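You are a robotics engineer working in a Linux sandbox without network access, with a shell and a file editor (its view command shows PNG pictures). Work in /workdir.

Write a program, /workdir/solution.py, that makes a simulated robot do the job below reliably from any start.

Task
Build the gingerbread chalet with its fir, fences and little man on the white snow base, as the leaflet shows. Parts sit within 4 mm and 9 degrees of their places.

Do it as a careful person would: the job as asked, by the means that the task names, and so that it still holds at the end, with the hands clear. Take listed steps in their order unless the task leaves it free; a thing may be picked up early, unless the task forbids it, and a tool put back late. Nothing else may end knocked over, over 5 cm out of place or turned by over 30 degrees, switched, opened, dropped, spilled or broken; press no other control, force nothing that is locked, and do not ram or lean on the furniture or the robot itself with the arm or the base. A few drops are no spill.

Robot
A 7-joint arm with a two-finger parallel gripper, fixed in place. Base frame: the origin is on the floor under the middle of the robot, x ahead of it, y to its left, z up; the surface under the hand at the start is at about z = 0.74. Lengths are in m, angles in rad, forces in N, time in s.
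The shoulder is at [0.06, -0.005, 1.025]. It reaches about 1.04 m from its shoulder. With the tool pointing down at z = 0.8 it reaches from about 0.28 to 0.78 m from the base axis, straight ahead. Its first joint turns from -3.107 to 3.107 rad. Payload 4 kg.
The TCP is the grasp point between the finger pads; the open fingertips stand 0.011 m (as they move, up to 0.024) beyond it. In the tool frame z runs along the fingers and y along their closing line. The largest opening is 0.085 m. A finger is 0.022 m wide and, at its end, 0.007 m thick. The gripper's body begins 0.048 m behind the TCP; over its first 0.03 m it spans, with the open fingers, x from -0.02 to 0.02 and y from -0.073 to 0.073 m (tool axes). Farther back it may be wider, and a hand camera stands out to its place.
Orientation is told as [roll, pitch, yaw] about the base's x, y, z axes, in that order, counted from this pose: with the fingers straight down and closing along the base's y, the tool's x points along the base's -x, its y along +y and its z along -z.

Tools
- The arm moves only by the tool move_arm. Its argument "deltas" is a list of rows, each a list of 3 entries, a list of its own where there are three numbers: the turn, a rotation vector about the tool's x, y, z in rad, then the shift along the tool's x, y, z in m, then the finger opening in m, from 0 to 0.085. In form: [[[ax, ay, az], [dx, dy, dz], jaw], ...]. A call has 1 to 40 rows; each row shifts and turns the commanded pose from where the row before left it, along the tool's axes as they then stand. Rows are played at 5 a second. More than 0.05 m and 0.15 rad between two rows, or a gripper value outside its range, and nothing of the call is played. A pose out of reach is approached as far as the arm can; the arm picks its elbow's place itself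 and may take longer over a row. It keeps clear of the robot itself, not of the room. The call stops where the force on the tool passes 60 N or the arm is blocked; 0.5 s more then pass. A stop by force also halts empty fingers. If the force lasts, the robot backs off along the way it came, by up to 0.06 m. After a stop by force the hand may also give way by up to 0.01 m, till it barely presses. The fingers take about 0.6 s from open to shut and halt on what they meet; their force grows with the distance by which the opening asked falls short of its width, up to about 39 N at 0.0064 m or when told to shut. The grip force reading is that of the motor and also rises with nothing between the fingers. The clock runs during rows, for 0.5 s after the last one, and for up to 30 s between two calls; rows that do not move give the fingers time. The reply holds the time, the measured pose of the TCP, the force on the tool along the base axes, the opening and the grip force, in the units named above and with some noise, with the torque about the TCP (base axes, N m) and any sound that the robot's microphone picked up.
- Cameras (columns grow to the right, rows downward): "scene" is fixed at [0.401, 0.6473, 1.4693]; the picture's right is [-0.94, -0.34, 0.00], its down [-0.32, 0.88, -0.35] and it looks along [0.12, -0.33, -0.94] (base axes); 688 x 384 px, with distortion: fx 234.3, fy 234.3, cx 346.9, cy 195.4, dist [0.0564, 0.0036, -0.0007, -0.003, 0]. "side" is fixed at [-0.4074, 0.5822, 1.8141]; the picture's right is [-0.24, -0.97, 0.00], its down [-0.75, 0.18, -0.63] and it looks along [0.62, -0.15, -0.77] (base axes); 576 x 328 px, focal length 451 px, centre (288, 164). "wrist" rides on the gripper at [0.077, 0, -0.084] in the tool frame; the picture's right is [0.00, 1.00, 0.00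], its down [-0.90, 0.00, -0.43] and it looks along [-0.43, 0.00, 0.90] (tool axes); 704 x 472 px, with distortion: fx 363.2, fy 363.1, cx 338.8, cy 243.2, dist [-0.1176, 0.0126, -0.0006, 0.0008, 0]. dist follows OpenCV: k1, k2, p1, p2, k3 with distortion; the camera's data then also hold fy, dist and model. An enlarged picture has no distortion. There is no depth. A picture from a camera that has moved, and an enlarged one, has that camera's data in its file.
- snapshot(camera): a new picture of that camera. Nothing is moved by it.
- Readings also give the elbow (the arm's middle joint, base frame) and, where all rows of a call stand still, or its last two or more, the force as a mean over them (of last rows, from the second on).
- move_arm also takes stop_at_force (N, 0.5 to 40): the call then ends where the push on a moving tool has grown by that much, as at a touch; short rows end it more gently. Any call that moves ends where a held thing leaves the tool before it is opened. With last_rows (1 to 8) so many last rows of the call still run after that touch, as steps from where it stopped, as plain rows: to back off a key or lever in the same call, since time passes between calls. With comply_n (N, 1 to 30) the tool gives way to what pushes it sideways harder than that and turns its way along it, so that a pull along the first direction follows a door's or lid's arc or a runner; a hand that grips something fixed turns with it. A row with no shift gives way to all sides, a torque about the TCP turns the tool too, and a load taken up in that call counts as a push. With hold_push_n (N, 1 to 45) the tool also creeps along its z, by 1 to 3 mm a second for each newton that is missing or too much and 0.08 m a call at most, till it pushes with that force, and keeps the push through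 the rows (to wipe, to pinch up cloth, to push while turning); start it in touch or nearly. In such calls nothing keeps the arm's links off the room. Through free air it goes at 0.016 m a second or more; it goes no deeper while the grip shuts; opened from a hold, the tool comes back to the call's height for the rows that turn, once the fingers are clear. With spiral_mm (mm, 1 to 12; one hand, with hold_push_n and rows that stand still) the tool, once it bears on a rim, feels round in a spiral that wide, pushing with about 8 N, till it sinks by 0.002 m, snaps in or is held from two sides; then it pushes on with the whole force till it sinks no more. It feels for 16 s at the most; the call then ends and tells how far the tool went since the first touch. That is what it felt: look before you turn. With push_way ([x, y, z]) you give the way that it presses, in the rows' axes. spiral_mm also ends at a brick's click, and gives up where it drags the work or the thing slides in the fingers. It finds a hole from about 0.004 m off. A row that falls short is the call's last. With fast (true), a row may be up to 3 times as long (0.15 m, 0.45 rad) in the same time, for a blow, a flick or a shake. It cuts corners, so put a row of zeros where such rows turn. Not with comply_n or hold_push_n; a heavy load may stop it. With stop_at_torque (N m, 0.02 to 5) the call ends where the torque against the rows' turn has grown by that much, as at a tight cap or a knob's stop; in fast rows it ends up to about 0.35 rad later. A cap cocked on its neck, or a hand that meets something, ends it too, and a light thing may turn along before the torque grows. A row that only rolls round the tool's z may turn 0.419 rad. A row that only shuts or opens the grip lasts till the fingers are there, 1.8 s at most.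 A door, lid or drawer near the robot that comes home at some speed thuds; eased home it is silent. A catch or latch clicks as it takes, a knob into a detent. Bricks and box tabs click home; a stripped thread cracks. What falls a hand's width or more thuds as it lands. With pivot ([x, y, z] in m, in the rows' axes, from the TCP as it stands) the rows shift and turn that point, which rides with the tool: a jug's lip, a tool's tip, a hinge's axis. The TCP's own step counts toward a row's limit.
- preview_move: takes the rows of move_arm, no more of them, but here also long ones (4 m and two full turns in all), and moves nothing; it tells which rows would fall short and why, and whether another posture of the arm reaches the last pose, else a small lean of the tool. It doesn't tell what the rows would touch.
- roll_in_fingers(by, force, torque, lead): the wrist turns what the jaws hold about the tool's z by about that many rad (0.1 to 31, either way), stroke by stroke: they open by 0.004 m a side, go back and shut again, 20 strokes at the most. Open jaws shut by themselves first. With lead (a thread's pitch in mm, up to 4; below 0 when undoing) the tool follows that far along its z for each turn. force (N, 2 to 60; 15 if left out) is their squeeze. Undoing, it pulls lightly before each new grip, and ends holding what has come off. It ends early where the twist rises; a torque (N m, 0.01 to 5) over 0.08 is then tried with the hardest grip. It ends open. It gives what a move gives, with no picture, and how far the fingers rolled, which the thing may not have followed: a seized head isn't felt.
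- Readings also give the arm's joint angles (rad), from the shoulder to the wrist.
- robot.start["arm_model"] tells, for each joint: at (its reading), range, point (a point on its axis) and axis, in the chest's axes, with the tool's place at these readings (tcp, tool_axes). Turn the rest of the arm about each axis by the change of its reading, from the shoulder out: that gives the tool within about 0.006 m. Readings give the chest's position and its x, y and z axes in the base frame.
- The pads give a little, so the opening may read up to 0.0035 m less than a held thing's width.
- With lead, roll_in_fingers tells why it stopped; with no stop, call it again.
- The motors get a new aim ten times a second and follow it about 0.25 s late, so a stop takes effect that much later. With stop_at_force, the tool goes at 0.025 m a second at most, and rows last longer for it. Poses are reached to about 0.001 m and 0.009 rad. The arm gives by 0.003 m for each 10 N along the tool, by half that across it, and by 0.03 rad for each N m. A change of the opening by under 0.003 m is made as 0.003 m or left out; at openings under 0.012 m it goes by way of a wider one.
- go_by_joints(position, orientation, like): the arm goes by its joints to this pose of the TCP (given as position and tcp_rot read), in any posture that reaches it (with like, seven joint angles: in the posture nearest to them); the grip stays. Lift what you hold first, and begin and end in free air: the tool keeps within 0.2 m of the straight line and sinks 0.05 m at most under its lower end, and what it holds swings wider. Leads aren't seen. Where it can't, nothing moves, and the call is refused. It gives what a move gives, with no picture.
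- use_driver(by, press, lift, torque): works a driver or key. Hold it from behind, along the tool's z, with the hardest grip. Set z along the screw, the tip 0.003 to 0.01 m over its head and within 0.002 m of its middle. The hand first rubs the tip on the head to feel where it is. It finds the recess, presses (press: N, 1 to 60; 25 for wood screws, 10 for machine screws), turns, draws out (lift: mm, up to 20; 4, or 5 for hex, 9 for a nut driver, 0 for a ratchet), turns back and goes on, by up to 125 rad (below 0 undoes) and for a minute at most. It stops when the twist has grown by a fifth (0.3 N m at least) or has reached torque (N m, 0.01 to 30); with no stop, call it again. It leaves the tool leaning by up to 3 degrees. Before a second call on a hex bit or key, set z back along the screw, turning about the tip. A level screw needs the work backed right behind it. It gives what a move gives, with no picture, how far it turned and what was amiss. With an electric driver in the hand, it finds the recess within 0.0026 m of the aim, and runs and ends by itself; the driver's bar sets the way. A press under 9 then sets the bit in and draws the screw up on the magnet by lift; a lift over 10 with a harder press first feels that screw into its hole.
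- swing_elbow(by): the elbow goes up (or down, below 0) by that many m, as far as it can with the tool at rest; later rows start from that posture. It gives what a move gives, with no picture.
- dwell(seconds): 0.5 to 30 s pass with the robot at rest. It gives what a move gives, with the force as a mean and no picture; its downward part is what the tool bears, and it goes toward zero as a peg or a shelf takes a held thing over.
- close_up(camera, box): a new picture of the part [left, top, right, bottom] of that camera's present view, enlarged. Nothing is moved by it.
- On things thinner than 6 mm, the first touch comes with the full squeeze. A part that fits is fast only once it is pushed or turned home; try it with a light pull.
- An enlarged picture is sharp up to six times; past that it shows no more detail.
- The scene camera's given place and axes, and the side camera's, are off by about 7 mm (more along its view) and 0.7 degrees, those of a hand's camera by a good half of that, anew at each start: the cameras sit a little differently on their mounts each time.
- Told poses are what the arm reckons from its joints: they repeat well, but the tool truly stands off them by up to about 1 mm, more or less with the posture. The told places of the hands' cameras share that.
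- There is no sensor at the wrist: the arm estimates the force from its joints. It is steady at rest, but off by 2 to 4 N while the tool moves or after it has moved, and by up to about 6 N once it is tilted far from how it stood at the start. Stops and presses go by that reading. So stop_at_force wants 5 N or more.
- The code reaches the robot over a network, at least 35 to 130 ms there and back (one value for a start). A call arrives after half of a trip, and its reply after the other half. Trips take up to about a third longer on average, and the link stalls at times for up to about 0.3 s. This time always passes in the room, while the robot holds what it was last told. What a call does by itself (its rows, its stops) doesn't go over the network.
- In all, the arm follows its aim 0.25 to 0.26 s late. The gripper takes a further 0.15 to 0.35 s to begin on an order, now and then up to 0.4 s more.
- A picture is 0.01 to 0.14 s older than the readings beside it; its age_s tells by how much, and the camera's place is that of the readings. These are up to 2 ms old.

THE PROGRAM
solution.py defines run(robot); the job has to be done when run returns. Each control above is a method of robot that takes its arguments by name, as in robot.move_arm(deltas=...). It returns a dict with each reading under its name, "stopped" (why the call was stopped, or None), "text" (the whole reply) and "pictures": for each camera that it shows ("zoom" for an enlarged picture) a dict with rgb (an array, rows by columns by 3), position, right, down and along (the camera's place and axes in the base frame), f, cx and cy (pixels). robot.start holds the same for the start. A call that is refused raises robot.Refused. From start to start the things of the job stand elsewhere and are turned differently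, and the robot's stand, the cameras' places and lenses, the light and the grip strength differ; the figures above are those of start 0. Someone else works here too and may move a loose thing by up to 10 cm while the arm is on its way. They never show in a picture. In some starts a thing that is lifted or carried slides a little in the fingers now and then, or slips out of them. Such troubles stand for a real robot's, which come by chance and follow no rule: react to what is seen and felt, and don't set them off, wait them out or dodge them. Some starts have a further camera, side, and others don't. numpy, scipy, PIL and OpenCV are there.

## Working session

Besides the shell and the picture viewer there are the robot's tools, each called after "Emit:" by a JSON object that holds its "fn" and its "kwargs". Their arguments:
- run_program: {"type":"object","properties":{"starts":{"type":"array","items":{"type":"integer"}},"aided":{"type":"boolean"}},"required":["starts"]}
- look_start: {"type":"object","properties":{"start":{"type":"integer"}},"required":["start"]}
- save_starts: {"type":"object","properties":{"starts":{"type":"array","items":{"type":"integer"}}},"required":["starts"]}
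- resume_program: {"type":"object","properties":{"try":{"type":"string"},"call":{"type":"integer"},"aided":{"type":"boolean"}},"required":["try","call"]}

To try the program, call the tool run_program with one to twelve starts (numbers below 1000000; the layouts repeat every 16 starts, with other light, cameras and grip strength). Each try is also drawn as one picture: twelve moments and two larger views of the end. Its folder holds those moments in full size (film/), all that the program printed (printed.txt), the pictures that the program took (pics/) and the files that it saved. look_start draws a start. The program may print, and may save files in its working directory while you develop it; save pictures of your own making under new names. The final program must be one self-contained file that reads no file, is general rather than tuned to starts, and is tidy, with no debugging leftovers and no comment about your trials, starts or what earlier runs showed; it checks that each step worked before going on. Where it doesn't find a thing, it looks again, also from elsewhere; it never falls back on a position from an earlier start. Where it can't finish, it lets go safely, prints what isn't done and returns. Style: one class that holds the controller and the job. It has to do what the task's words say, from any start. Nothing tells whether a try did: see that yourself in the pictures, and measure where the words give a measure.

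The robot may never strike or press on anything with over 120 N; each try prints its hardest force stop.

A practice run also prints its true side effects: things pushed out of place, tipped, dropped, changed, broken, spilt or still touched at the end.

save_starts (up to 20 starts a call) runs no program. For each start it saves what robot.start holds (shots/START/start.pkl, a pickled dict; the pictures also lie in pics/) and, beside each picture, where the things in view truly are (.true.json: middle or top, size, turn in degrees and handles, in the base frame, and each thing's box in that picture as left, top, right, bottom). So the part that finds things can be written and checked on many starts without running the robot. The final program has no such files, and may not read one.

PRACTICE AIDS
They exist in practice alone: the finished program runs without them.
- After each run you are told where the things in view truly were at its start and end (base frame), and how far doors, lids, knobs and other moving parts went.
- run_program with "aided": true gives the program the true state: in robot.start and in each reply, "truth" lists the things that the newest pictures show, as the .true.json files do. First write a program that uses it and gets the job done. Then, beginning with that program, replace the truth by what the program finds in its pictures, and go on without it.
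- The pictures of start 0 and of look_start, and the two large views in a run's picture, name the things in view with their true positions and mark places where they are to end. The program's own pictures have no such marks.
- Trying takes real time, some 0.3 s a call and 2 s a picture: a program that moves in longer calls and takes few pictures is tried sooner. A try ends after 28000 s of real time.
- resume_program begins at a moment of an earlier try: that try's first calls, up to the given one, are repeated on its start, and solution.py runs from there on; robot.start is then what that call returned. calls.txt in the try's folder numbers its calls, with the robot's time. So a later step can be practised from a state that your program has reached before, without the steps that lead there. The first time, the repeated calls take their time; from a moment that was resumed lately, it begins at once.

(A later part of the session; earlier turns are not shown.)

```bash
cd /workdir; cat src/b_cls.py
```

```text
# ----------------------------------------------------------------------------------- the job

class ChaletBuilder:
    """Looks, plans and moves: takes the parts from their stands and builds the chalet."""

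    def __init__(self, robot):
        self.robot = robot
        self.read(robot.start)
        self.aim, self.jaw = self.tool, min(self.gap, WIDEST)
        self.wrist = self.view_of(robot.start["pictures"]["wrist"])
        self.mount = inverse(self.tool) @ self.wrist.pose
        model, chest = robot.start["arm_model"], 1000 * np.array(robot.start["chest position"])
        self.arm = Record(rest=np.array(model["at"]), limits=np.array(model["range"]),
                          points=1000 * np.array(model["point"]) + chest, axes=unit(np.array(model["axis"])),
                          tool=frame(*model["tool_axes"], at=1000 * np.array(model["tcp"]) + chest))
        self.table = solid(TABLE, np.eye(4), "marble")
        self.board = self.base = self.held = None
        self.adrift, self.balance = True, np.ones(3)
        self.rails, self.parts = [], []
        self.random = np.random.default_rng(0)

    # ------------------------------------------------------------------------------ the arm

    def read(self, reply):
        turn = Rotation.from_euler("xyz", reply["tcp_rot"]).as_matrix() @ TOOL_DOWN
        self.tool = frame(*turn.T, at=1000 * np.array(reply["position"]))
        self.gap, self.squeeze = 1000 * reply["finger_gap"], reply["finger_force"]
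        self.joints = np.array(reply["joint angles"])
        self.force = np.array(reply["ft_force"])
        self.stopped = reply.get("stopped")

    def chain(self, joints):
        """The tool's pose and each joint's point and axis at these joint angles."""
        arm, total, points, axes = self.arm, np.eye(4), [], []
        for point, axis, angle in zip(arm.points, arm.axes, joints - arm.rest):
            points.append(carry(total, point))
            axes.append(total[:3, :3] @ axis)
            step = pose(turn=axis * angle)
            step[:3, 3] = point - step[:3, :3] @ point
            total = total @ step
        return total @ arm.tool, np.array(points), np.array(axes)

    def posture(self, tool):
        """Joint angles, elbow up, that reach this pose with some room to spare, or None."""
        wrist = tool[:3, 3] - 310 * tool[:3, 2] - self.arm.points[1]
        if np.linalg.norm(wrist) > 733:
            return None
        bearing, heading = np.arctan2(wrist[1], wrist[0]), np.arctan2(-tool[0, 1], tool[1, 1])
        joints = np.array([bearing, 0.6, 0, 1.3, 0, 1.2, (heading - bearing) % (2 * np.pi) - np.pi])
        free = [0, 1, 3, 4, 5, 6]
        for _ in range(30):
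            now, points, axes = self.chain(joints)
            error = np.r_[tool[:3, 3] - now[:3, 3], 300 * now[:3, :3] @ difference(now, tool)[3:]]
            if np.linalg.norm(error) < 0.3:
                joints[6] = (joints[6] + np.pi) % (2 * np.pi) - np.pi
                room = np.minimum(joints - self.arm.limits[:, 0], self.arm.limits[:, 1] - joints)
                return joints if room.min() > 0.08 and joints[5] > 0.15 else None
            slope = np.r_[np.cross(axes, now[:3, 3] - points).T, 300 * axes.T][:, free]
            step = slope.T @ np.linalg.solve(slope @ slope.T + 10 * np.eye(6), error)
            joints[free] += step * min(1, 0.5 / abs(step).max())
        return None

    def follow(self, path, jaw=None, step=35.0, rest=0, **options):
        """Moves through the poses in straight lines. Tells whether it got to the end without a stop."""
        self.jaw = self.jaw if jaw is None else min(jaw, WIDEST)
        rows = []
        for target in path:
            start, whole = self.aim, difference(self.aim, target)
            count = int(max(np.linalg.norm(whole[:3]) / step, np.linalg.norm(whole[3:]) / 0.13)) + 1
            for k in range(count):
                ahead = between(start, target, (k + 1) / count)
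                change, self.aim = difference(self.aim, ahead), ahead
                rows.append([change[3:].tolist(), (change[:3] / 1000).tolist(), self.jaw / 1000])
        rows += [[[0, 0, 0], [0, 0, 0], self.jaw / 1000]] * rest
        for first in range(0, len(rows), 40):
            self.read(self.robot.move_arm(deltas=rows[first:first + 40], **options))
            if self.stopped:
                break
        miss = difference(self.aim, self.tool)
        arrived = not self.stopped and np.linalg.norm(miss[:3]) < 4 and np.linalg.norm(miss[3:]) < 0.03
        if not arrived:
            self.aim, self.adrift = self.tool, True
        return arrived

    def set_jaw(self, jaw):
        self.follow([], jaw, rest=1)

    def settle(self, target, within):
        """Corrects the aim at a pose while the tool reads farther off it than allowed."""
        for _ in range(4):
            miss = self.tool[:3, 3] - target[:3, 3]
            if np.abs(miss).max() <= within:
                break
            self.aim = shifted(self.aim, 0.7 * miss)
            if not self.follow([target]):
                return False
        return True

    def load(self, tool, gap=None):
        """The bodies that move with the tool at this pose."""
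        bodies = hand(tool, self.gap if gap is None else gap)
        if self.held:
            bodies.append(solid(self.held.shape, tool @ inverse(self.held.grip)))
        return bodies

    def aloft(self, tool, height):
        """The pose over this one at which all of the load is above the height, drawn in till it is in reach."""
        lowest = min(carry(body.pose, body.shape.corners)[:, 2].min() for body in self.load(tool, 0))
        tool = shifted(tool, UP * max(0.0, height - lowest))
        inward = unit((self.arm.points[1] - tool[:3, 3]) * (1, 1, 0))
        for pull in range(0, 120, 10):
            joints = self.posture(shifted(tool, inward * pull))
            if joints is not None:
                return shifted(tool, inward * pull), joints
        return tool, None

    def travel(self, target, jaw=None):
        """Goes to a pose over the top of all things. Tells whether it got there."""
        things = self.obstacles()
        near = difference(self.aim, target)
        if np.linalg.norm(near[:3]) < 150 and np.linalg.norm(near[3:]) < 0.4 and not self.adrift:
            gaps = (self.gap, self.gap if jaw is None else jaw)
            if all(clearance(self.load(between(self.aim, target, share), gap), things) > 8
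                   for share in np.linspace(0.1, 1, 7) for gap in gaps):
                return self.follow([target], jaw)
        top = max([TABLE_HEIGHT + 120] + [carry(part.pose, part.shape.corners)[:, 2].max()
                                           for part in self.parts if part is not self.held])
        for extra in (25, 50, 80, 120, 170):
            (start, first), (end, last) = self.aloft(self.aim, top + extra), self.aloft(target, top + extra)
            if last is None:
                return False
            first = self.joints.copy() if first is None else first
            first[6] += 2 * np.pi * round((self.joints[6] - first[6]) / (2 * np.pi))
            count = int(np.abs(last - first).max() / 0.12) + 2
            arch = [self.chain(first + (last - first) * k / count)[0] for k in range(1, count)]
            if all(clearance(self.load(tool), things, 20) >= 15 for tool in arch[::2]):
                break
        if not self.follow([start], step=25):
            return False
        if self.adrift:
            self.straighten(start, first)
        if not self.follow(arch + [end], jaw):
            return False
        self.straighten(end, self.joints)
        return self.follow([target], step=25, stop_at_force=25)

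    def straighten(self, tool, joints):
        """Takes up a pose in the posture nearest to these joint angles; the aim is then known exactly again."""
        angles = Rotation.from_matrix(tool[:3, :3] @ TOOL_DOWN).as_euler("xyz")
        try:
            self.read(self.robot.go_by_joints(position=(tool[:3, 3] / 1000).tolist(), orientation=angles.tolist(),
                                              like=joints.tolist()))
        except self.robot.Refused:
            return
        self.aim, self.adrift = (self.tool, True) if self.stopped else (tool, False)

    def withdraw(self):
        """Takes the open hand well above everything."""
        self.follow([self.aloft(self.aim, TABLE_HEIGHT + 280)[0]], step=25)
        self.set_jaw(WIDEST)

    # ---------------------------------------------------------------------------- the scene

    def scene(self):
        """All bodies that a camera may see, as far as they are known."""
        bodies = [self.table] + [body for body in (self.board, self.base) if body] + self.rails
        if self.base:
            bodies.append(solid(SLOT_FLOOR, self.base.pose, "slot"))
        return bodies + [part for part in self.parts if not part.lost]

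    def obstacles(self, without=None):
        bodies = [body for body in self.scene() if body is not without and body is not self.held]
        return bodies + ([solid(LEAFLET_ROOM, self.board.pose @ SIDEWAYS)] if self.board else [])

    def relocate(self, body, where):
        """Gives a body a new pose; the parts built on the base go with it."""
        if body is self.base:
            motion = where @ inverse(body.pose)
            for part in self.parts:
                if part.place is not None:
                    part.pose = motion @ part.pose
        body.pose = where

    def lay_out(self):
        """Expects each part in its stand on the board."""
        self.rails, self.parts = [], []
        for kind, colour, stands, _ in STEPS:
            shape = SHAPES[kind]
            for x, y in stands:
                stand = self.board.pose @ pose((x, y, 0))
                if kind == "candy":
                    cradle = prism([rectangle(10, 24)], 0, 12, spacing=5)
                    self.rails += [solid(cradle, stand @ pose((side, 0, 0)), "rail") for side in (-35, 35)]
                    stand = stand @ pose((0, 0, 14.5), (0, 0, np.pi / 2))
                else:
                    foot = 2 * shape.corners[shape.corners[:, 1] < 1, 0].max()
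                    rail = prism([rectangle(min(foot, 104), 8)], 0, RAIL_HEIGHT, spacing=5)
                    self.rails += [solid(rail, stand @ pose((0, side * (shape.high[2] + 4.5), 0)), "rail")
                                   for side in (-1, 1)]
                self.parts.append(Record(kind=kind, shape=shape, colour=colour, stand=stand @ UPRIGHT,
                                         pose=stand @ UPRIGHT, grip=None, support=0, place=None, lost=False))

    # -------------------------------------------------------------------------------- seeing

    @staticmethod
    def view_of(picture, where=None):
        if where is None:
            where = frame(picture["right"], picture["down"], picture["along"], 1000 * np.array(picture["position"]))
            where[:3, :3] = Rotation.from_matrix(where[:3, :3]).as_matrix()
        rgb = np.asarray(picture["rgb"], np.float32)
        return Record(pose=where, focal=picture["f"], centre=np.array([picture["cx"], picture["cy"]]) - 0.5,
                      bend=picture.get("dist", (0, 0)), size=np.array(rgb.shape[1::-1]), hand=[],
                      light=cv2.GaussianBlur(rgb, (0, 0), 0.7) + 12)

    def look(self, points=None):
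        """A picture from the wrist camera, enlarged to these points."""
        self.wrist.pose = self.tool @ self.mount
        low, high = np.zeros(2), self.wrist.size - 1.0
        if points is not None:
            pixels = project(self.wrist, points)
            half = np.maximum(np.ptp(np.clip(pixels, low, high), axis=0) / 2 + 10, high / 10)
            middle = (np.clip(pixels, low, high).min(0) + np.clip(pixels, low, high).max(0)) / 2
            low, high = np.maximum(middle - half, low), np.minimum(middle + half, high)
        reply = self.robot.close_up(camera="wrist", box=[int(v) for v in (*low, *high)])
        view = self.view_of(reply["pictures"]["zoom"], self.wrist.pose)
        view.tool, view.hand = self.tool, hand(self.tool, self.gap, whole=False)
        return view

    def outline(self, body, view):
        """The points of a body's outline that a view shows, each with the step in colour to be expected there.

        Of a held part, which is seen edge on, the corners within the outline count as well.
        """
        shape, turn, eye, held = body.shape, body.pose[:3, :3], view.pose[:3, 3], body is self.held
        points = carry(body.pose, shape.points)
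        rays = unit(points - eye)
        side, cap = (normals @ turn.T for normals in shape.faces)
        border = np.where(shape.hole_rim, dot(cap, rays) < 0, dot(side, rays) * dot(cap, rays) < 0)
        mark = shape.radius > 0
        corner = (shape.along[:, 2] > 0.5) & (dot(side, cap) < 0.8) & ~mark & held
        crease = corner & (dot(side, rays) < 0)
        along = shape.along @ turn.T
        outward = np.cross(along, rays)
        index = np.flatnonzero((border | crease | mark) & in_picture(view, project(view, points), 6)
                               & (np.linalg.norm(outward, axis=1) > 0.2))
        points, along, outward, side, cap, rim, border, corner, mark = (
            each[index] for each in (points, along, unit(outward), side, cap, shape.hole_rim, border, corner, mark))
        outward[dot(outward, side + cap * ~rim[:, None]) < 0] *= -1
        points += outward * shape.radius[index, None]
        depth = np.linalg.norm(points - eye, axis=1)

        others = [other for other in self.scene() if other is not body]
        bodies = [body] + others + view.hand
        probes = unit(np.vstack([points + outward * by for by in (-0.8, 0.05, 1.0)]) - eye)
        which, far = (found.reshape(3, -1) for found in first_hits(bodies, eye, probes))
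        behind = which[2]
        if held:  # it may stand higher in a slot than is thought, and show more
            sunk = [solid(other.shape, shifted(other.pose, -4.5 * UP)) for other in others]
            which, far = (found.reshape(3, -1) for found in first_hits([body] + sunk + view.hand, eye, probes))
        colours = np.array([other.colour or body.colour for other in bodies])
        tones = np.array([COLOURS[colour] for colour in colours]) + 12.0
        own = np.where(mark[:, None], shape.tone[index], tones[0])
        contrast = 2 * (own - tones[behind]) / (own + tones[behind])
        weights = contrast - np.where(mark & (behind == 0), 0.5, 0.93)[:, None] * contrast.mean(1, keepdims=True)
        keep = ((which[0] == 0) | mark) & (far[1] > depth - 1) & (corner | contrast.any(1))
        keep &= (far[2] > depth - 1) | (corner | mark) & (which[2] == 0)
        if body.colour == "cream":  # it takes on the colour of its surroundings, so any edge may be its own
            weights *= 0
        elif body.colour == "candy":  # all that its red and white share is that they are no more green than blue
            weights = np.outer(contrast[:, 2] - contrast[:, 1], (0, -1, 1))
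        elif body.colour == "chocolate":  # its dark outline is lost over a slot and against the gable
            keep &= mark | (colours[behind] != "ginger") & (not held or (keep & mark).sum() < 20)
        rounding = np.clip(dot(outward, side + cap) / (1 + dot(side, cap)) - 1, 0, 0.38)
        inset = shape.bevel * rounding * (border & ~rim) - (body.trim[index] if held else 0)
        expected = (dot(weights, contrast) * np.where(mark, 0.65, 1))[keep]
        return Record(index=index[keep], points=(points - outward * inset[:, None])[keep], along=along[keep],
                      outward=outward[keep], depth=depth[keep], weights=weights[keep], expected=expected,
                      trust=np.clip(expected / 0.4, 0.4, 1))

    def edges(self, body, view, reach):
        """A body's outline in a view, and how well the picture's edges beside each of its points suit it."""
        edges = self.outline(body, view)
        if not len(edges.points):
            return None
        blur = max(1.2 * np.median(edges.depth) / view.focal, reach / 14, 0.12)
        offsets, pitch = np.linspace(-reach - 3 * blur, reach + 3 * blur, 121, retstep=True)
        line = edges.points[:, None] + offsets[:, None] * edges.outward[:, None]
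        light = sum(sample(view.light, project(view, line + by * edges.along[:, None])) for by in (-0.6, 0, 0.6))
        width = blur / pitch
        sides = np.clip(np.arange(121) + np.rint([[-2.5 * width], [2.5 * width]]).astype(int), 0, 120)
        level = gaussian_filter1d(light, width / 2, axis=1)[:, sides].mean(1)
        change = -2.9 * width * gaussian_filter1d(light, width, axis=1, order=1) / level
        plain = np.linalg.norm(change - 0.6 * change.mean(2, keepdims=True), axis=2) / 0.17
        expected = np.maximum(edges.expected, 0.03)[:, None]
        edges.strength = strength = np.where(expected > 0.03, dot(change, edges.weights[:, None]) / expected, plain)
        before, after = np.roll(strength, 1, 1), np.roll(strength, -1, 1)
        peaks = (strength > 0.25) & (strength >= before) & (strength > after)
        bend = np.where(peaks, 2 * strength - before - after, 1.0)
        edges.offsets = offsets + peaks * (after - before) / (2 * bend) * pitch
        edges.peaks = peaks * np.minimum(strength / 0.6, 1)
        edges.pitch, edges.blur = np.full((len(line), 1), pitch), np.full((len(line), 1), blur)
        return edges

    @staticmethod
    def nearest_edges(edges, expected, slack):
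        """For each point of an outline, the offset and the merit of the edge that suits an expected offset best."""
        merit = edges.peaks * np.exp(-0.5 * ((edges.offsets - expected) / slack) ** 2)
        best = np.arange(len(merit)), merit.argmax(1)
        return edges.offsets[best], merit[best]

    def filled(self, body, views):
        """How much of where the views should show a body has its colour, and not that of what lies behind it."""
        shape, votes = body.shape, []
        inside = self.random.uniform(shape.low, shape.high, (400, 3))
        points = carry(body.pose, inside[covers(shape, inside)])
        for view in views:
            others = [other for other in self.scene() if other is not body]
            eye, pixels = view.pose[:3, 3], project(view, points)
            rays, tints = unit(points - eye), tint([COLOURS[other.colour] for other in others + [body]])
            tints *= (0, 1, 0) if body.colour == "candy" else 1
            behind = tints[first_hits(others, eye, rays)[0]]
            seen = tint(sample(view.light, pixels[None])[0] * self.balance - 12)
            keep = (first_hits([body] + others + view.hand, eye, rays)[0] == 0) & in_picture(view, pixels)
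            keep &= np.linalg.norm(behind - tints[-1], axis=1) > 0.25
            votes += list(dot(seen - (behind + tints[-1]) / 2, tints[-1] - behind)[keep] > 0)
        return np.mean(votes) if len(votes) > 25 else 1.0

    def fit(self, body, views, spread, reach, pivot=(0, 0, 0)):
        """Moves a body till its outline lies on the views' edges; gives the share of the outline that does.

        The spread tells how far off it may be along and about its own axes, the reach how far its edges may be.
        """
        spread, expected, support = np.maximum(spread, 1e-5), body.pose @ pose(pivot), 0.0
        for stage, span in enumerate([reach] + [span for span in (4.0, 2.0, 1.2) if span < reach]):
            found = [edges for edges in (self.edges(body, view, span) for view in views) if edges]
            if sum(len(edges.points) for edges in found) < 8:
                return 0.0
            edges = Record(**{name: np.concatenate([vars(e)[name] for e in found]) for name in vars(found[0])})
            axes = body.pose @ pose(pivot)
            outward, arms = edges.outward @ axes[:3, :3], carry(inverse(axes), edges.points)
            slope, telling = (np.c_[way, np.cross(arms, way)] for way in (outward, outward * (abs(outward) > 0.3)))
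            trusted = telling.T * edges.trust
            leverage = dot(trusted.T @ np.linalg.inv(trusted @ telling + np.diag(0.3 / spread ** 2)), telling)
            say = np.clip(leverage, 1e-4, 0.15)
            drift, step = difference(expected, axes), np.zeros(6)
            if stage == 0:
                step = spread * self.best_guess(edges.strength, slope * spread / edges.pitch, say)
            for slack in np.geomspace(span / 4, max(span / 10, 0.15), 6):
                slack = np.maximum(slack, 0.7 * edges.blur)
                offsets, merit = self.nearest_edges(edges, (slope @ step)[:, None], slack)
                weighted = trusted * merit / np.maximum(0.3, 1.4 * edges.blur[:, 0]) ** 2
                step = np.linalg.solve(weighted @ slope + np.diag(spread ** -2.0),
                                       weighted @ offsets - drift / spread ** 2)
            self.relocate(body, axes @ pose(step[:3], step[3:]) @ inverse(pose(pivot)))
            close = abs(edges.offsets - (slope @ step)[:, None]) < np.maximum(0.45, 1.2 * edges.blur)
            support = np.average((close * edges.peaks).any(1), weights=say)
        return support

    def best_guess(self, strength, slope, say):
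        """Tries motions at random and gives the one that puts the outline's points on the strongest edges."""
        merit, best = gaussian_filter1d(np.clip(strength, 0, 0.8), 2.0, axis=1), np.zeros(6)
        for kept in (0.0, 0.4, 0.6, 0.7):
            guesses = self.random.normal(size=(1500, 6)) * self.random.uniform(0.2, 1.4, (1500, 1))
            guesses = np.vstack([best, np.where(self.random.random(guesses.shape) < kept, best, guesses)])
            columns = np.clip(np.rint(60 + guesses @ slope.T).astype(int), 0, 120)
            best = guesses[np.argmax(merit[np.arange(len(slope)), columns] @ say / say.sum()
                                     - 0.007 * dot(guesses, guesses))]
        return best

    @staticmethod
    def from_above(view, image, height, corner, size, cell):
        """An image of a view as a map of the level plane at this height, and where the map is in the view."""
        x, y = np.meshgrid(corner[0] + cell * np.arange(size[0]), corner[1] + cell * np.arange(size[1]))
        points = np.dstack([x, y, np.full(x.shape, height)])
        pixels = project(view, points)
        return sample(image, pixels), in_picture(view, pixels) & (carry(inverse(view.pose), points)[..., 2] > 50)

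    @staticmethod
    def match(chart, corner, cell, layers, headings):
        """The best place and heading on a map for a pattern of weighted outlines: (merit, x, y, heading)."""
        radius = int(max(np.hypot(*np.vstack(loops).T).max() for loops, _ in layers) / cell) + 2
        best = (-np.inf,)
        for heading in headings:
            pattern = np.zeros((2 * radius + 1,) * 2, np.float32)
            for loops, weight in layers:
                mask = np.zeros(pattern.shape, np.uint8)
                turned = [np.array(loop) @ pose(turn=(0, 0, heading))[:2, :2].T for loop in loops]
                cv2.fillPoly(mask, [np.int32(16 * (loop / cell + radius)) for loop in turned], 255, cv2.LINE_AA, 4)
                pattern += weight * (mask / mask.sum(dtype=np.float32))
            merit = cv2.filter2D(np.float32(chart), -1, pattern, borderType=cv2.BORDER_CONSTANT)
            _, top, _, (column, row) = cv2.minMaxLoc(merit)
            best = max(best, (top, corner[0] + cell * column, corner[1] + cell * row, heading))
        return best

    def spot_base(self, view):
        """Where a view shows the base's pattern of dark slots in white: (merit, pose)."""
        corner, cell, height = (100, -700), 4.0, TABLE_HEIGHT + BOARD_THICKNESS + BASE_THICKNESS
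        red, seen = self.from_above(view, np.log(view.light[..., 0]), height, corner, (225, 375), cell)
        around = cv2.morphologyEx(red, cv2.MORPH_CLOSE, np.ones((7, 7), np.uint8))
        chart = np.clip(around - red, 0, 1) * seen
        merit, x, y, heading = self.match(chart, corner, cell, ((BASE.loops[1:], 1), (BASE.loops, -2)),
                                          np.radians(np.arange(0, 360, 4)))
        return merit, pose((x, y, height), (0, 0, heading))

    def spot_board(self, views):
        """Where the views show the tan board round the base, its back away from the robot."""
        corner, cell, total, count = self.base.pose[:2, 3] - 600, 4.0, 0, 1e-6
        height = self.base.pose[2, 3] - BASE_THICKNESS
        for view in views:
            tan = np.log(view.light[..., 0] / view.light[..., 2])
            white = np.median(sample(tan, project(view, carry(self.base.pose, SLOT_FLOOR.points))[None]))
            chart, seen = self.from_above(view, np.clip((tan - white) / 0.15 - 1.5, -1, 1), height,
                                          corner, (300, 300), cell)
            total, count = total + chart * seen, count + seen
        rims = [rectangle(780 + grow, 300 + grow) for grow in (-60, 0, 50)]
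        _, x, y, heading = self.match(total / count, corner, cell, ((rims[:2], 1), (rims[1:], -1)),
                                      np.radians(np.arange(0, 180, 1.0)))
        if np.dot((x, y), (-np.sin(heading), np.cos(heading))) < 0:
            heading += np.pi
        return pose((x, y, height), (0, 0, heading))

    def vantage(self, point, distance, heading=0.0, lean=0.0):
        """A free tool pose from which the camera looks at a point, or None.

        The heading counts from the camera's being on the hand's far side, the lean from looking straight down.
        """
        bearing = np.arctan2(point[1], point[0])
        for turn, further in product((0, 0.4, -0.4, 0.8, -0.8, 1.3, -1.3), (0, 50)):
            camera = pose(point, (0, 0, bearing + heading + turn + np.pi / 2)) @ pose(turn=(np.pi + lean, 0, 0))
            tool = camera @ pose((0, 0, -distance - further), (0, 0, np.pi)) @ inverse(self.mount)
            if self.posture(tool) is not None and clearance(self.load(tool, WIDEST), self.obstacles(), 20) >= 20:
                return tool
        return None

    def look_at(self, point, distance, heading=0.0, lean=0.0, points=None):
        """Goes to where the camera sees a point and takes a picture; None where it can't get there."""
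        tool = self.vantage(point, distance, heading, lean)
        if tool is None or not self.travel(tool, None if self.held else WIDEST):
            return None
        return self.look(points)

    def survey(self):
        """Finds the base and the board, and how the wrist camera sits on its mount."""
        views = [self.view_of(picture) for picture in self.robot.start["pictures"].values()]
        self.withdraw()
        for _, where in sorted((self.spot_base(view) for view in views), key=lambda found: -found[0]):
            self.base = solid(BASE, where, "snow")
            view = self.look_at(where[:3, 3], 420)
            if view:
                merit, self.base.pose = self.spot_base(view)
                if self.fit(self.base, [view], (5, 5, 4, 0.004, 0.004, 0.04), 14) > 0.5:
                    break
        else:
            return False
        snow = project(view, carry(self.base.pose, SLOT_FLOOR.points))
        self.balance = (np.array(COLOURS["snow"]) + 12) / np.median(sample(view.light, snow[None])[0], axis=0)
        self.board = solid(BOARD, self.spot_board([view] + views[:1]), "board")
        self.lay_out()
        self.calibrate()
        self.board.pose[2, 3] = self.base.pose[2, 3] - BASE_THICKNESS
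        views = [self.look_at(carry(self.board.pose, (x, -10, 0)), 340) for x in (250, -250)]
        if self.fit(self.board, [view for view in views if view], (8, 8, 0.3, 0, 0, 0.02), 25) < 0.4:
            return False
        self.lay_out()
        return True

    def calibrate(self):
        """Sees the base from several sides and finds the camera's mount that makes the views agree."""
        sights = []
        for heading, lean in ((-1.5, -0.1), (-1.5, 0.55), (0, 0.55), (0, -0.1), (1.5, -0.1), (1.5, 0.55)):
            view = self.look_at(self.base.pose[:3, 3], 235, heading, lean, carry(self.base.pose, BASE.corners))
            if view and self.fit(self.base, [view], (5, 5, 4, 0.01, 0.01, 0.015), 16) > 0.5:
                sights.append((view.tool, inverse(view.pose) @ self.base.pose))
        mount, base = self.mount, self.base.pose
        heading = np.arctan2(base[1, 0], base[0, 0])

        def poses(x):
            return mount @ pose(x[:3], x[3:6] / 200), pose(base[:3, 3] + x[6:9], (0, 0, heading + x[9] / 200))

        def misses(x):
            trial, where = poses(x)
            return np.concatenate([difference(where, tool @ trial @ seen) * (1, 1, 1, 150, 150, 150)
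                                   for tool, seen in sights] + [x[:3] / 12, x[3:6] / 5, x[6:] / 100])

        self.mount, self.base.pose = poses(least_squares(misses, np.zeros(10), loss="soft_l1", f_scale=0.6).x)
```

```bash
cd /workdir; cat src/c_job.py
```

```text
    def outline_of(self, body, grow=8.0):
        """Points that frame a body in a picture."""
        corners = carry(body.pose, body.shape.corners)
        return np.vstack([corners + grow * np.array(way) for way in product((-1, 1), repeat=3)])

    def outlooks(self, part):
        """Up to three tool poses from which the camera sees a part, each adding the most to those before it."""
        middle, found, chosen = carry(part.pose, part.shape.middle), [], []
        for heading, lean in [(heading, 0.7) for heading in np.linspace(-2.4, 2.4, 9)] + [(-2.7, 0.35), (2.7, 0.35)]:
            tool = self.vantage(middle, 190, heading, lean)
            if tool is not None:
                view = Record(**{**vars(self.wrist), "pose": tool @ self.mount, "hand": hand(tool, WIDEST, False)})
                seen = self.outline(part, view)
                slope = np.c_[seen.outward, np.cross(seen.points - middle, seen.outward) / 30]
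                found.append((tool, slope.T * seen.trust ** 2 @ slope / 3))
        known, last = np.eye(6), self.tool
        while found and len(chosen) < 3:
            best = np.argmax([np.linalg.slogdet(known + gain)[1] - 0.3 * np.linalg.norm(difference(last, tool)[3:])
                              for tool, gain in found])
            last, gain = found.pop(best)
            known = known + gain
            chosen.append(last)
        return chosen

    def find_at(self, part, where, sure=False):
        """Looks whether a part is at or near a pose, from one side and in doubt from more.

        Less of its outline has to show where it is sure to have been put there.
        """
        part.pose, views = where, []
        bodies = [body for body in self.scene() if body is not part and body.shape is not SLOT_FLOOR]
        for tool in self.outlooks(part):
            if not self.travel(tool, WIDEST):
                continue
            views.append(self.look(self.outline_of(solid(part.shape, where), 15)))
            tried = []
            for shift, turn in ((1.5, 0.025), (6, 0.15))[:len(views)]:
                part.pose, spread = where, np.r_[[shift] * 3, turn, turn, turn * (part.kind != "candy")]
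                support = self.fit(part, views, spread, 3.5 * shift, part.shape.middle)
                sunk = -min(clearance([part], [body], 0.1) for body in bodies)
                doubt = 0.02 * shift + max(0.0, 0.55 - self.filled(part, views)) + 0.1 * max(0.0, sunk - 2.5)
                tried.append((support - doubt, part.pose))
            support, part.pose = max(tried, key=lambda each: each[0])
            near = self.apart(part, where) < 0.5
            if support > 0.7 - (0.14 if sure and near else 0.08) * len(views) and (near or len(views) > 1):
                return True
            if support < 0.1 * len(views):
                break
        part.pose = where
        return False

    @staticmethod
    def apart(part, where):
        """How far a part is from a pose, as a share of what is allowed."""
        middle = pose(part.shape.middle)
        miss = difference(where @ middle, part.pose @ middle)
        if part.kind == "candy":
            miss[3:] = np.cross(where[:3, 2], part.pose[:3, 2])
        return max(np.linalg.norm(miss[:3]) / 4, np.linalg.norm(miss[3:]) / np.radians(9))

    def locate(self, part, guesses):
        """Finds a part, trying the likely poses first. Tells whether it did."""
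        part.lost = not any(self.find_at(part, where, sure=k == 0) for k, where in enumerate(guesses))
        return not part.lost

    # ------------------------------------------------------------------------------ planning

    @staticmethod
    def grips(kind):
        """The ways to hold a part, each with a cost, the tool's pose in the part's axes and the width held."""
        thickness = 2 * SHAPES[kind].high[2]
        tilts = np.radians(np.arange(-60, 61, 10))
        x_axis, y_axis, z_axis = np.eye(3)
        holds = []
        if kind == "candy":
            holds = [(abs(tilt) + 0.1 * k, x_axis, (0, 0, 0), tilt, depth - pad_corner(tilt), 2 * CANDY_RADIUS)
                     for tilt in tilts for k, depth in enumerate((3.5, 2.2))]
        for cost, spot, depths in FACE_GRIPS.get(kind, ()):
            holds += [(cost + 0.1 * k + abs(tilt), z_axis, (*spot, 0), tilt, depth, thickness)
                      for tilt in tilts for k, depth in enumerate(depths)]
        for cost, spot, width, depths in EDGE_GRIPS.get(kind, ()):
            holds += [(cost + 0.1 * k + abs(tilt), x_axis, (0, *spot), tilt, depth, width)
                      for tilt in tilts for k, depth in enumerate(depths)]
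        if kind == "roof":
            holds += [(0.5 + 0.2 * k + 0.3 * abs(tilt), y_axis, (-3 * np.sin(tilt), 39, pad_corner(tilt) - depth),
                       tilt, 0, ROOF_WIDTH) for tilt in tilts for k, depth in enumerate((8, 3.3, 2.2))]
        for (cost, closing, spot, tilt, depth, width), side in product(holds, (-1, 1)):
            way = pose(turn=closing * tilt)[:3, :3] @ -(z_axis if closing is y_axis else y_axis)
            tool = frame(np.cross(side * closing, way), side * closing, way, spot + (depth - fingertip(width)) * way)
            askew = tool[2 if closing is y_axis else 1, 0] * (-0.3 if closing is y_axis else 1.5)
            yield Record(cost=cost + max(0.0, askew), tool=tool, width=width)

    def goals(self, part, place):
        """The spots at which a part is in this place on the base."""
        stance = inverse(UPRIGHT) if part.kind == "roof" else np.eye(4)
        return [spot_at(self.base.pose @ each @ inverse(stance), stance, GATES[part.kind], place=each,
                        drop=3.5 * (part.kind == "candy"))
                for each in ([place, place @ ABOUT_FACE] if part.kind in TWO_FACED else [place])]

    def stopovers(self, part):
        """The spots at which a part can be set down in an empty stand, to be gripped anew."""
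        stances, gates = [np.eye(4)], [gate(RAIL_HEIGHT, (0, 0, part.shape.high[2]), lean=0.26, room=2.2)]
        if part.kind == "roof":
            stances += [pose((side * 39, 58, 0), (0, 0, side * np.pi / 2)) for side in (-1, 1)]
        owners = [other for other in self.parts if other is part or other.place is not None
                  and (part.kind, other.kind) in (("roof", "roof"), ("roof", "wall"))]
        return [spot_at(owner.stand @ facing, stance, gates * (part.kind != "candy"), 0.4 * (owner.kind != part.kind))
                for owner, facing, stance in product(owners, (np.eye(4), ABOUT_FACE), stances)]

    def origin(self, part, place):
        """The spot at which a part is now."""
        spot = min(self.stopovers(part) + self.goals(part, place),
                   key=lambda spot: self.apart(part, spot.seat @ spot.stance))
        if self.apart(part, spot.seat @ spot.stance) > 7:
            spot = spot_at(pose(part.pose[:3, 3]) @ UPRIGHT)
        return spot_at(spot.seat, inverse(spot.seat) @ part.pose, spot.gates)

    @staticmethod
    def entry(spot):
        """The distance from a spot within which a part must keep to its way."""
        return max([0.0] + [each.height for each in spot.gates])

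    def effort(self, part, spot, grip, things):
        """How awkward a grip is on a part at a spot (a cost), or None where it is out of reach or has no room."""
        way, entry = spot.seat[:3, 1], self.entry(spot)
        where = shifted(spot.seat @ spot.stance, way * spot.drop)
        lifted = [shifted(where @ grip.tool, way * by) for by in (entry / 2, entry + HOVER)]
        backed = [where @ grip.tool @ pose((0, 0, -by)) for by in (0, 20, BACK_OFF)]
        postures, steepness = [], -backed[0][2, 2]
        if steepness < 0.4:
            return None
        for end in (backed[0], lifted[-1], backed[-1]):
            postures.append(self.posture(end))
            if postures[-1] is None:
                return None
        opened = min(WIDEST, grip.width + (TAKING_ROOM if spot.place is None else LEAVING_ROOM))
        room, itself = 4.5, [solid(part.shape, where)]
        for poses, gap, bodies in ((backed, opened, things + itself), ([backed[0]] + lifted, grip.width, things)):
            for end in poses:
                room = clearance(hand(end, gap), bodies, room)
                if room < 1.5:
                    return None
        strain = max(max(0.0, 0.5 - q[3]) + max(0.0, q[5] - 1.8) + max(0.0, abs(q[6]) - 2.6) for q in postures)
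        eye = (lifted[-1] @ self.mount)[:3, 3]
        sight = carry(where, part.shape.points[::20]) + way * (entry + 2) - eye
        hidden = (first_hits(things, eye, unit(sight))[1] < np.linalg.norm(sight, axis=1) - 3).mean()
        return (0.1 * (4.5 - room) + 0.3 * strain + 0.005 * abs(postures[0][6]) + 2 * hidden
                + 2 * max(0.0, 0.65 - steepness) + spot.risk)

    def plan(self, part, place):
        """The first leg of the easiest way to bring a part to its place, if need be by way of stands; or None."""
        things, grips = self.obstacles(part), sorted(self.grips(part.kind), key=lambda grip: grip.cost)
        spots = [self.origin(part, place)] + self.goals(part, place)
        onward = dict.fromkeys(range(1, len(spots)), 0.0)
        stops = range(len(spots), len(spots) + len(self.stopovers(part)))
        spots += self.stopovers(part)
        effort = lru_cache(None)(lambda spot, k: self.effort(part, spots[spot], grips[k], things))

        def leg(known, other):
            best = (np.inf, 0)
            for k, grip in enumerate(grips):
                if grip.cost < best[0] and effort(known, k) is not None and effort(other, k) is not None:
                    best = min(best, (grip.cost + effort(known, k) + effort(other, k), k))
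            return best

        for _ in range(3):
            cost, k, spot = min((first + rest, k, spot) for spot, rest in onward.items() for first, k in [leg(0, spot)])
            if cost < np.inf:
                return Record(cost=cost, grip=grips[k].tool, width=grips[k].width, origin=spots[0], goal=spots[spot])
            onward = {stop: min(2 + rest + leg(spot, stop)[0] for spot, rest in onward.items()) for stop in stops}
            onward = {stop: rest for stop, rest in onward.items() if rest < np.inf}
            if not onward:
                break
        return None

    def best_order(self, parts, places):
        """The order of a step's places in which its parts are the easiest to put in."""
        def cost(order):
            poses, total = [part.pose for part in parts], 0.0
            for part, place in zip(parts, order):
                plan = self.plan(part, place)
                total += plan.cost if plan else 100.0
                part.pose, part.place = self.base.pose @ place, place
            for part, where in zip(parts, poses):
                part.pose, part.place = where, None
            return total

        return min((places, places[::-1]), key=cost) if len(places) > 1 else places

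    # ------------------------------------------------------------------------------ handling

    def grasp(self, part, width):
        """Shuts the fingers on a part, again and again, till they hold it lightly. Tells whether they do.

        The force that one closing gives scatters. A firm grip is the last resort for gingerbread, which it dents;
        it would break the other parts.
        """
        soft, across = part.colour == "ginger", width == ROOF_WIDTH
        for attempt in range(45):
            squeeze = 0.75 if part.colour == "green" else 1.6 if across else 0.8
            squeeze += soft * max(0, attempt - 12) * (0.02 if across else 0.005)
            enough = max(1.7, (2.1 if 12 < width < ROOF_WIDTH else 2.7) - 0.1 * max(0, attempt - 28))
            self.set_jaw(width - squeeze)
            if self.squeeze > 9 and soft:
                break
            if enough - 0.5 < self.squeeze < 9 and enough < self.grip_force() < 9:
                return abs(self.gap - width) < 3
            self.set_jaw(width + 5)
        if not soft:
            return False
        self.set_jaw(min(self.jaw - 3, width - (4.6 if across else 2)))
        return self.grip_force() > 2 and abs(self.gap - width) < 6

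    def grip_force(self):
        """The grip force as a mean of some readings."""
        readings = []
        for _ in range(3):
            self.set_jaw(self.jaw)
            readings.append(self.squeeze)
        return np.mean(readings)

    def holds(self):
        return self.held is not None and (self.squeeze > 1.5 and not self.stopped or self.grip_force() > 0.7)

    def pick(self, part, plan, sure):
        """Takes a part with the planned grip and lifts it clear. Tells whether the hand holds it."""
        back = pose((0, 0, -BACK_OFF))
        if not self.travel(part.pose @ plan.grip @ back, plan.width + TAKING_ROOM):
            return False
        spread = (2, 0.3, 2, 0.02, 0.02, 0) if part.kind != "candy" else (2, 0.5, 3, 0, 0.02, 0)
        spread = abs(plan.origin.stance[:3, :3].T) @ np.reshape(spread, (2, 3)).T
        views = [self.look(self.outline_of(part))]
        support = self.fit(part, views, spread.T.ravel() * (0.4 if sure else 1), 7)
        if (support < 0.5 or self.filled(part, views) < 0.5) and not sure:
            return False
        take = part.pose @ plan.grip
        if not (self.follow([take @ back]) and self.follow([take], step=10, stop_at_force=10)
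                and self.settle(take, 0.8) and self.grasp(part, plan.width)):
            self.let_go(plan.width)
            return False
        miss = difference(take, self.tool) * (1, 0, 1, 0, 1, 0)
        self.held, part.grip, part.place = part, plan.grip @ pose(miss[:3], miss[3:]), None
        part.support, part.play = 0.8, FIRST_PLAY
        pressed = (part.shape.points - part.shape.middle) @ plan.grip[:3, 1] * (part.shape.faces[0] @ plan.grip[:3, 1])
        part.trim = -0.023 * pressed * (plan.width == ROOF_WIDTH)  # a roof gives across its width
        self.pull_out(part, plan.origin)
        return self.holds()

    def pull_out(self, part, spot):
        """Takes the held part clear of a spot, the way that it goes in."""
        height = carry(inverse(spot.seat), (self.aim @ inverse(part.grip) @ inverse(spot.stance))[:3, 3])[1]
        self.follow([shifted(self.aim, spot.seat[:3, 1] * max(0.0, self.entry(spot) + HOVER - height))], step=6)

    def let_go(self, width):
        """Opens the fingers and draws them back."""
        self.set_jaw(width + LEAVING_ROOM)
        self.held = None
        self.follow([self.aim @ pose((0, 0, -BACK_OFF))], step=12)

    def watch(self, part, points=None):
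        """Looks how the held part sits in the fingers. Gives the view and how the part has moved, in its own axes."""
        before, outline = part.grip, self.outline_of(solid(part.shape, self.tool @ inverse(part.grip)), 5)
        view = self.look(outline if points is None else np.vstack([outline, points]))
        part.pose, tried = self.tool @ inverse(before), []
        closing, pads = np.round(abs(before[:3, 1])), carry(before, (0, 0, fingertip(self.gap) - 6))
        (across, down, turn), part.play = part.play, PLAY
        loose = np.r_[(across + (down - across) * abs(part.pose[2, :3])) * (1 - closing), turn * closing]
        self.fit(part, [view], np.r_[0.4 * closing, 0.006 * (1 - closing)], 2.5, pads)
        centred = part.pose
        for scale in (1, 3.3):
            part.pose = centred
            support = self.fit(part, [view], scale * loose, 2 + 3.6 * scale, pads)
            tried.append((support - 0.09 * scale, support, part.pose))
            if support > part.support - 0.15:
                break
        _, part.support, part.pose = max(tried, key=lambda each: each[0])
        part.grip = inverse(part.pose) @ self.tool
        edges = self.edges(part, view, 1.2)
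        if edges:  # the next view is compared with this one, so that flaws of the outline don't pass for a slide
            offsets, merit = self.nearest_edges(edges, 0.0, 0.5)
            part.trim[edges.index] = np.clip(part.trim[edges.index] + offsets * (merit > 0.1), -1, 1)
        return view, before @ inverse(part.grip)

    def study(self, part, goal, reach):
        """Looks at the held part and the base in one picture, so that their errors cancel."""
        view, _ = self.watch(part, self.outline_of(solid(part.shape, goal.seat @ goal.stance), 25))
        if goal.place is not None:
            self.fit(self.base, [view], (1.5, 1.5, 0.3, 0.001, 0.001, 0.01), reach)
            goal.seat = self.base.pose @ goal.place @ inverse(goal.stance)

    @staticmethod
    def holding(part, goal, where):
        """The tool's pose that has the held part at this pose in the axes of its seat."""
        return goal.seat @ where @ goal.stance @ part.grip

    def threading(self, part, goal, tight, aside):
        """The tool's poses that take the held part up to a gate and through it, leaning as far as there is room."""
        things = self.obstacles(part)
        upright = self.holding(part, goal, pose((0, tight.height - 2, 0)))
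        room = min(2.5, clearance(hand(upright, self.gap), things) - 0.3)
        seen = np.sign((goal.stance @ part.grip @ self.mount)[0, 3])
        for tip, share, face in product((seen, -seen, seen / 2, -seen / 2, 0), (1.0, 0.7, 0.4, 0.0), tight.faces):
            corner = tight.corner * (np.sign(tip), 1, face)
            towards = tight.room * np.sign([tip * tight.wall * tight.tilt, 0, face * share * tight.lean])

            def dipped(depth, along, across, tilt, lean):
                at = corner + aside + (0, tight.height - depth, tight.beside) + towards * (along, 0, across)
                turn = pose(turn=(face * lean * share * tight.lean, 0, 0)) @ pose(turn=(0, 0, -tip * tilt * tight.tilt))
                return self.holding(part, goal, pose(at) @ turn @ pose(-corner))

            highest, lowest = dipped(-3, -1, -1, 1, 1), dipped(2, 0, 0, 1, 1)
            if all(self.posture(end) is not None for end in (highest, lowest)):
                if clearance(hand(lowest, self.gap), things) > room:
                    break
        stages = [(-3, 0, 0, 0, 0), (-3, -1, -1, 1, 1), (1.4, -1, -1, 1, 1)]
        if tip * tight.tilt:
            stages += [(1.4, 0.7, -1, 1, 1), (1.6, 0.5, -1, 0, 1)]
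        if share * tight.lean:
            stages += [(1.6, 0.25, 0.5, 0, 1), (3.0, 0.15, 0.35, 0, 0)]
        stages = np.array(stages + [(3.5, 0, 0, 0, 0)])
        legs = []
        for before, after in zip(stages, stages[1:]):
            count = int(abs(after - before) @ (0.4, 0, 0, 20 * tight.tilt, 20 * tight.lean)) + 1
            legs.append([dipped(*stage) for stage in np.linspace(before, after, count + 1)[1:]])
        return [dipped(*stages[0])] + legs[0], [tool for leg in legs[1:] for tool in leg + leg[-1:]]

    def went_in(self, part, goal, path):
        """Follows a path into a spot. Tells whether the part went along and was not pushed back in the fingers."""
        if not self.follow(path, step=3, stop_at_force=10) or not self.holds():
            return False
        corners = part.shape.corners
        return abs((carry(self.watch(part)[1], corners) - corners) @ goal.stance[1, :3]).max() < 1.5

    def thread(self, part, goal, tight):
        """Takes the held part through a gate; where it doesn't go through, it tries anew a little aside."""
        for attempt in range(5):
            aside = self.random.normal(size=3) * (1, 0, 1) * min(0.3 * attempt, 0.7)
            approach, passage = self.threading(part, goal, tight, aside)
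            if (self.follow(approach, step=8, stop_at_force=12) and self.settle(approach[-1], 0.5)
                    and self.went_in(part, goal, passage)):
                return True
            self.follow([shifted(self.aim, 6 * goal.seat[:3, 1])], step=3)
            if not self.holds():
                break
            self.study(part, goal, 2)
        return False

    def put(self, part, goal):
        """Takes the held part to a spot and down into its seat. Tells whether it is there, still held."""
        entry = self.entry(goal)
        if not self.travel(self.holding(part, goal, pose((0, entry + HOVER, 0)))) or not self.holds():
            return False
        self.study(part, goal, 6)
        self.follow([self.holding(part, goal, pose((0, entry + goal.drop + 5, 0)))], step=8)
        self.study(part, goal, 2)
        if all(self.thread(part, goal, tight) for tight in goal.gates):
            if self.went_in(part, goal, [self.holding(part, goal, pose((0, goal.drop + 0.5, 0)))]) or goal.place is None:
                return self.holds()
        self.pull_out(part, goal)
        return False

    def bring(self, part, place):
        """Brings a part to its place, starting anew after each mishap. Tells whether it is there."""
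        for attempt in range(8):
            plan = self.plan(part, place)
            if plan is None:
                return False
            guesses = [part.pose]
            self.pick(part, plan, sure=attempt > 0)
            for goal in (plan.goal, plan.goal, plan.origin):
                if self.holds() and self.put(part, goal):
                    leans = (0, 0.35, -0.35) if goal.risk else (0,)
                    guesses = [goal.seat @ pose(turn=(lean, 0, 0)) @ goal.stance for lean in leans] + guesses
                    break
            if self.held:
                self.let_go(plan.width)
            if not self.locate(part, guesses):
                return False
            for goal in self.goals(part, place):
                if self.apart(part, goal.seat @ goal.stance) < 0.8:
                    part.place = goal.place
                    return True
        return False

    def build(self):
        if not self.survey():
            print("Not done: the snow base and its board were not found.")
            return
        for kind, _, _, places in STEPS:
            parts = [part for part in self.parts if part.kind == kind]
            for part, place in zip(parts, self.best_order(parts, places)):
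                if not self.bring(part, place):
                    print("Not done:", part.kind)
        self.withdraw()


def run(robot):
    ChaletBuilder(robot).build()
```

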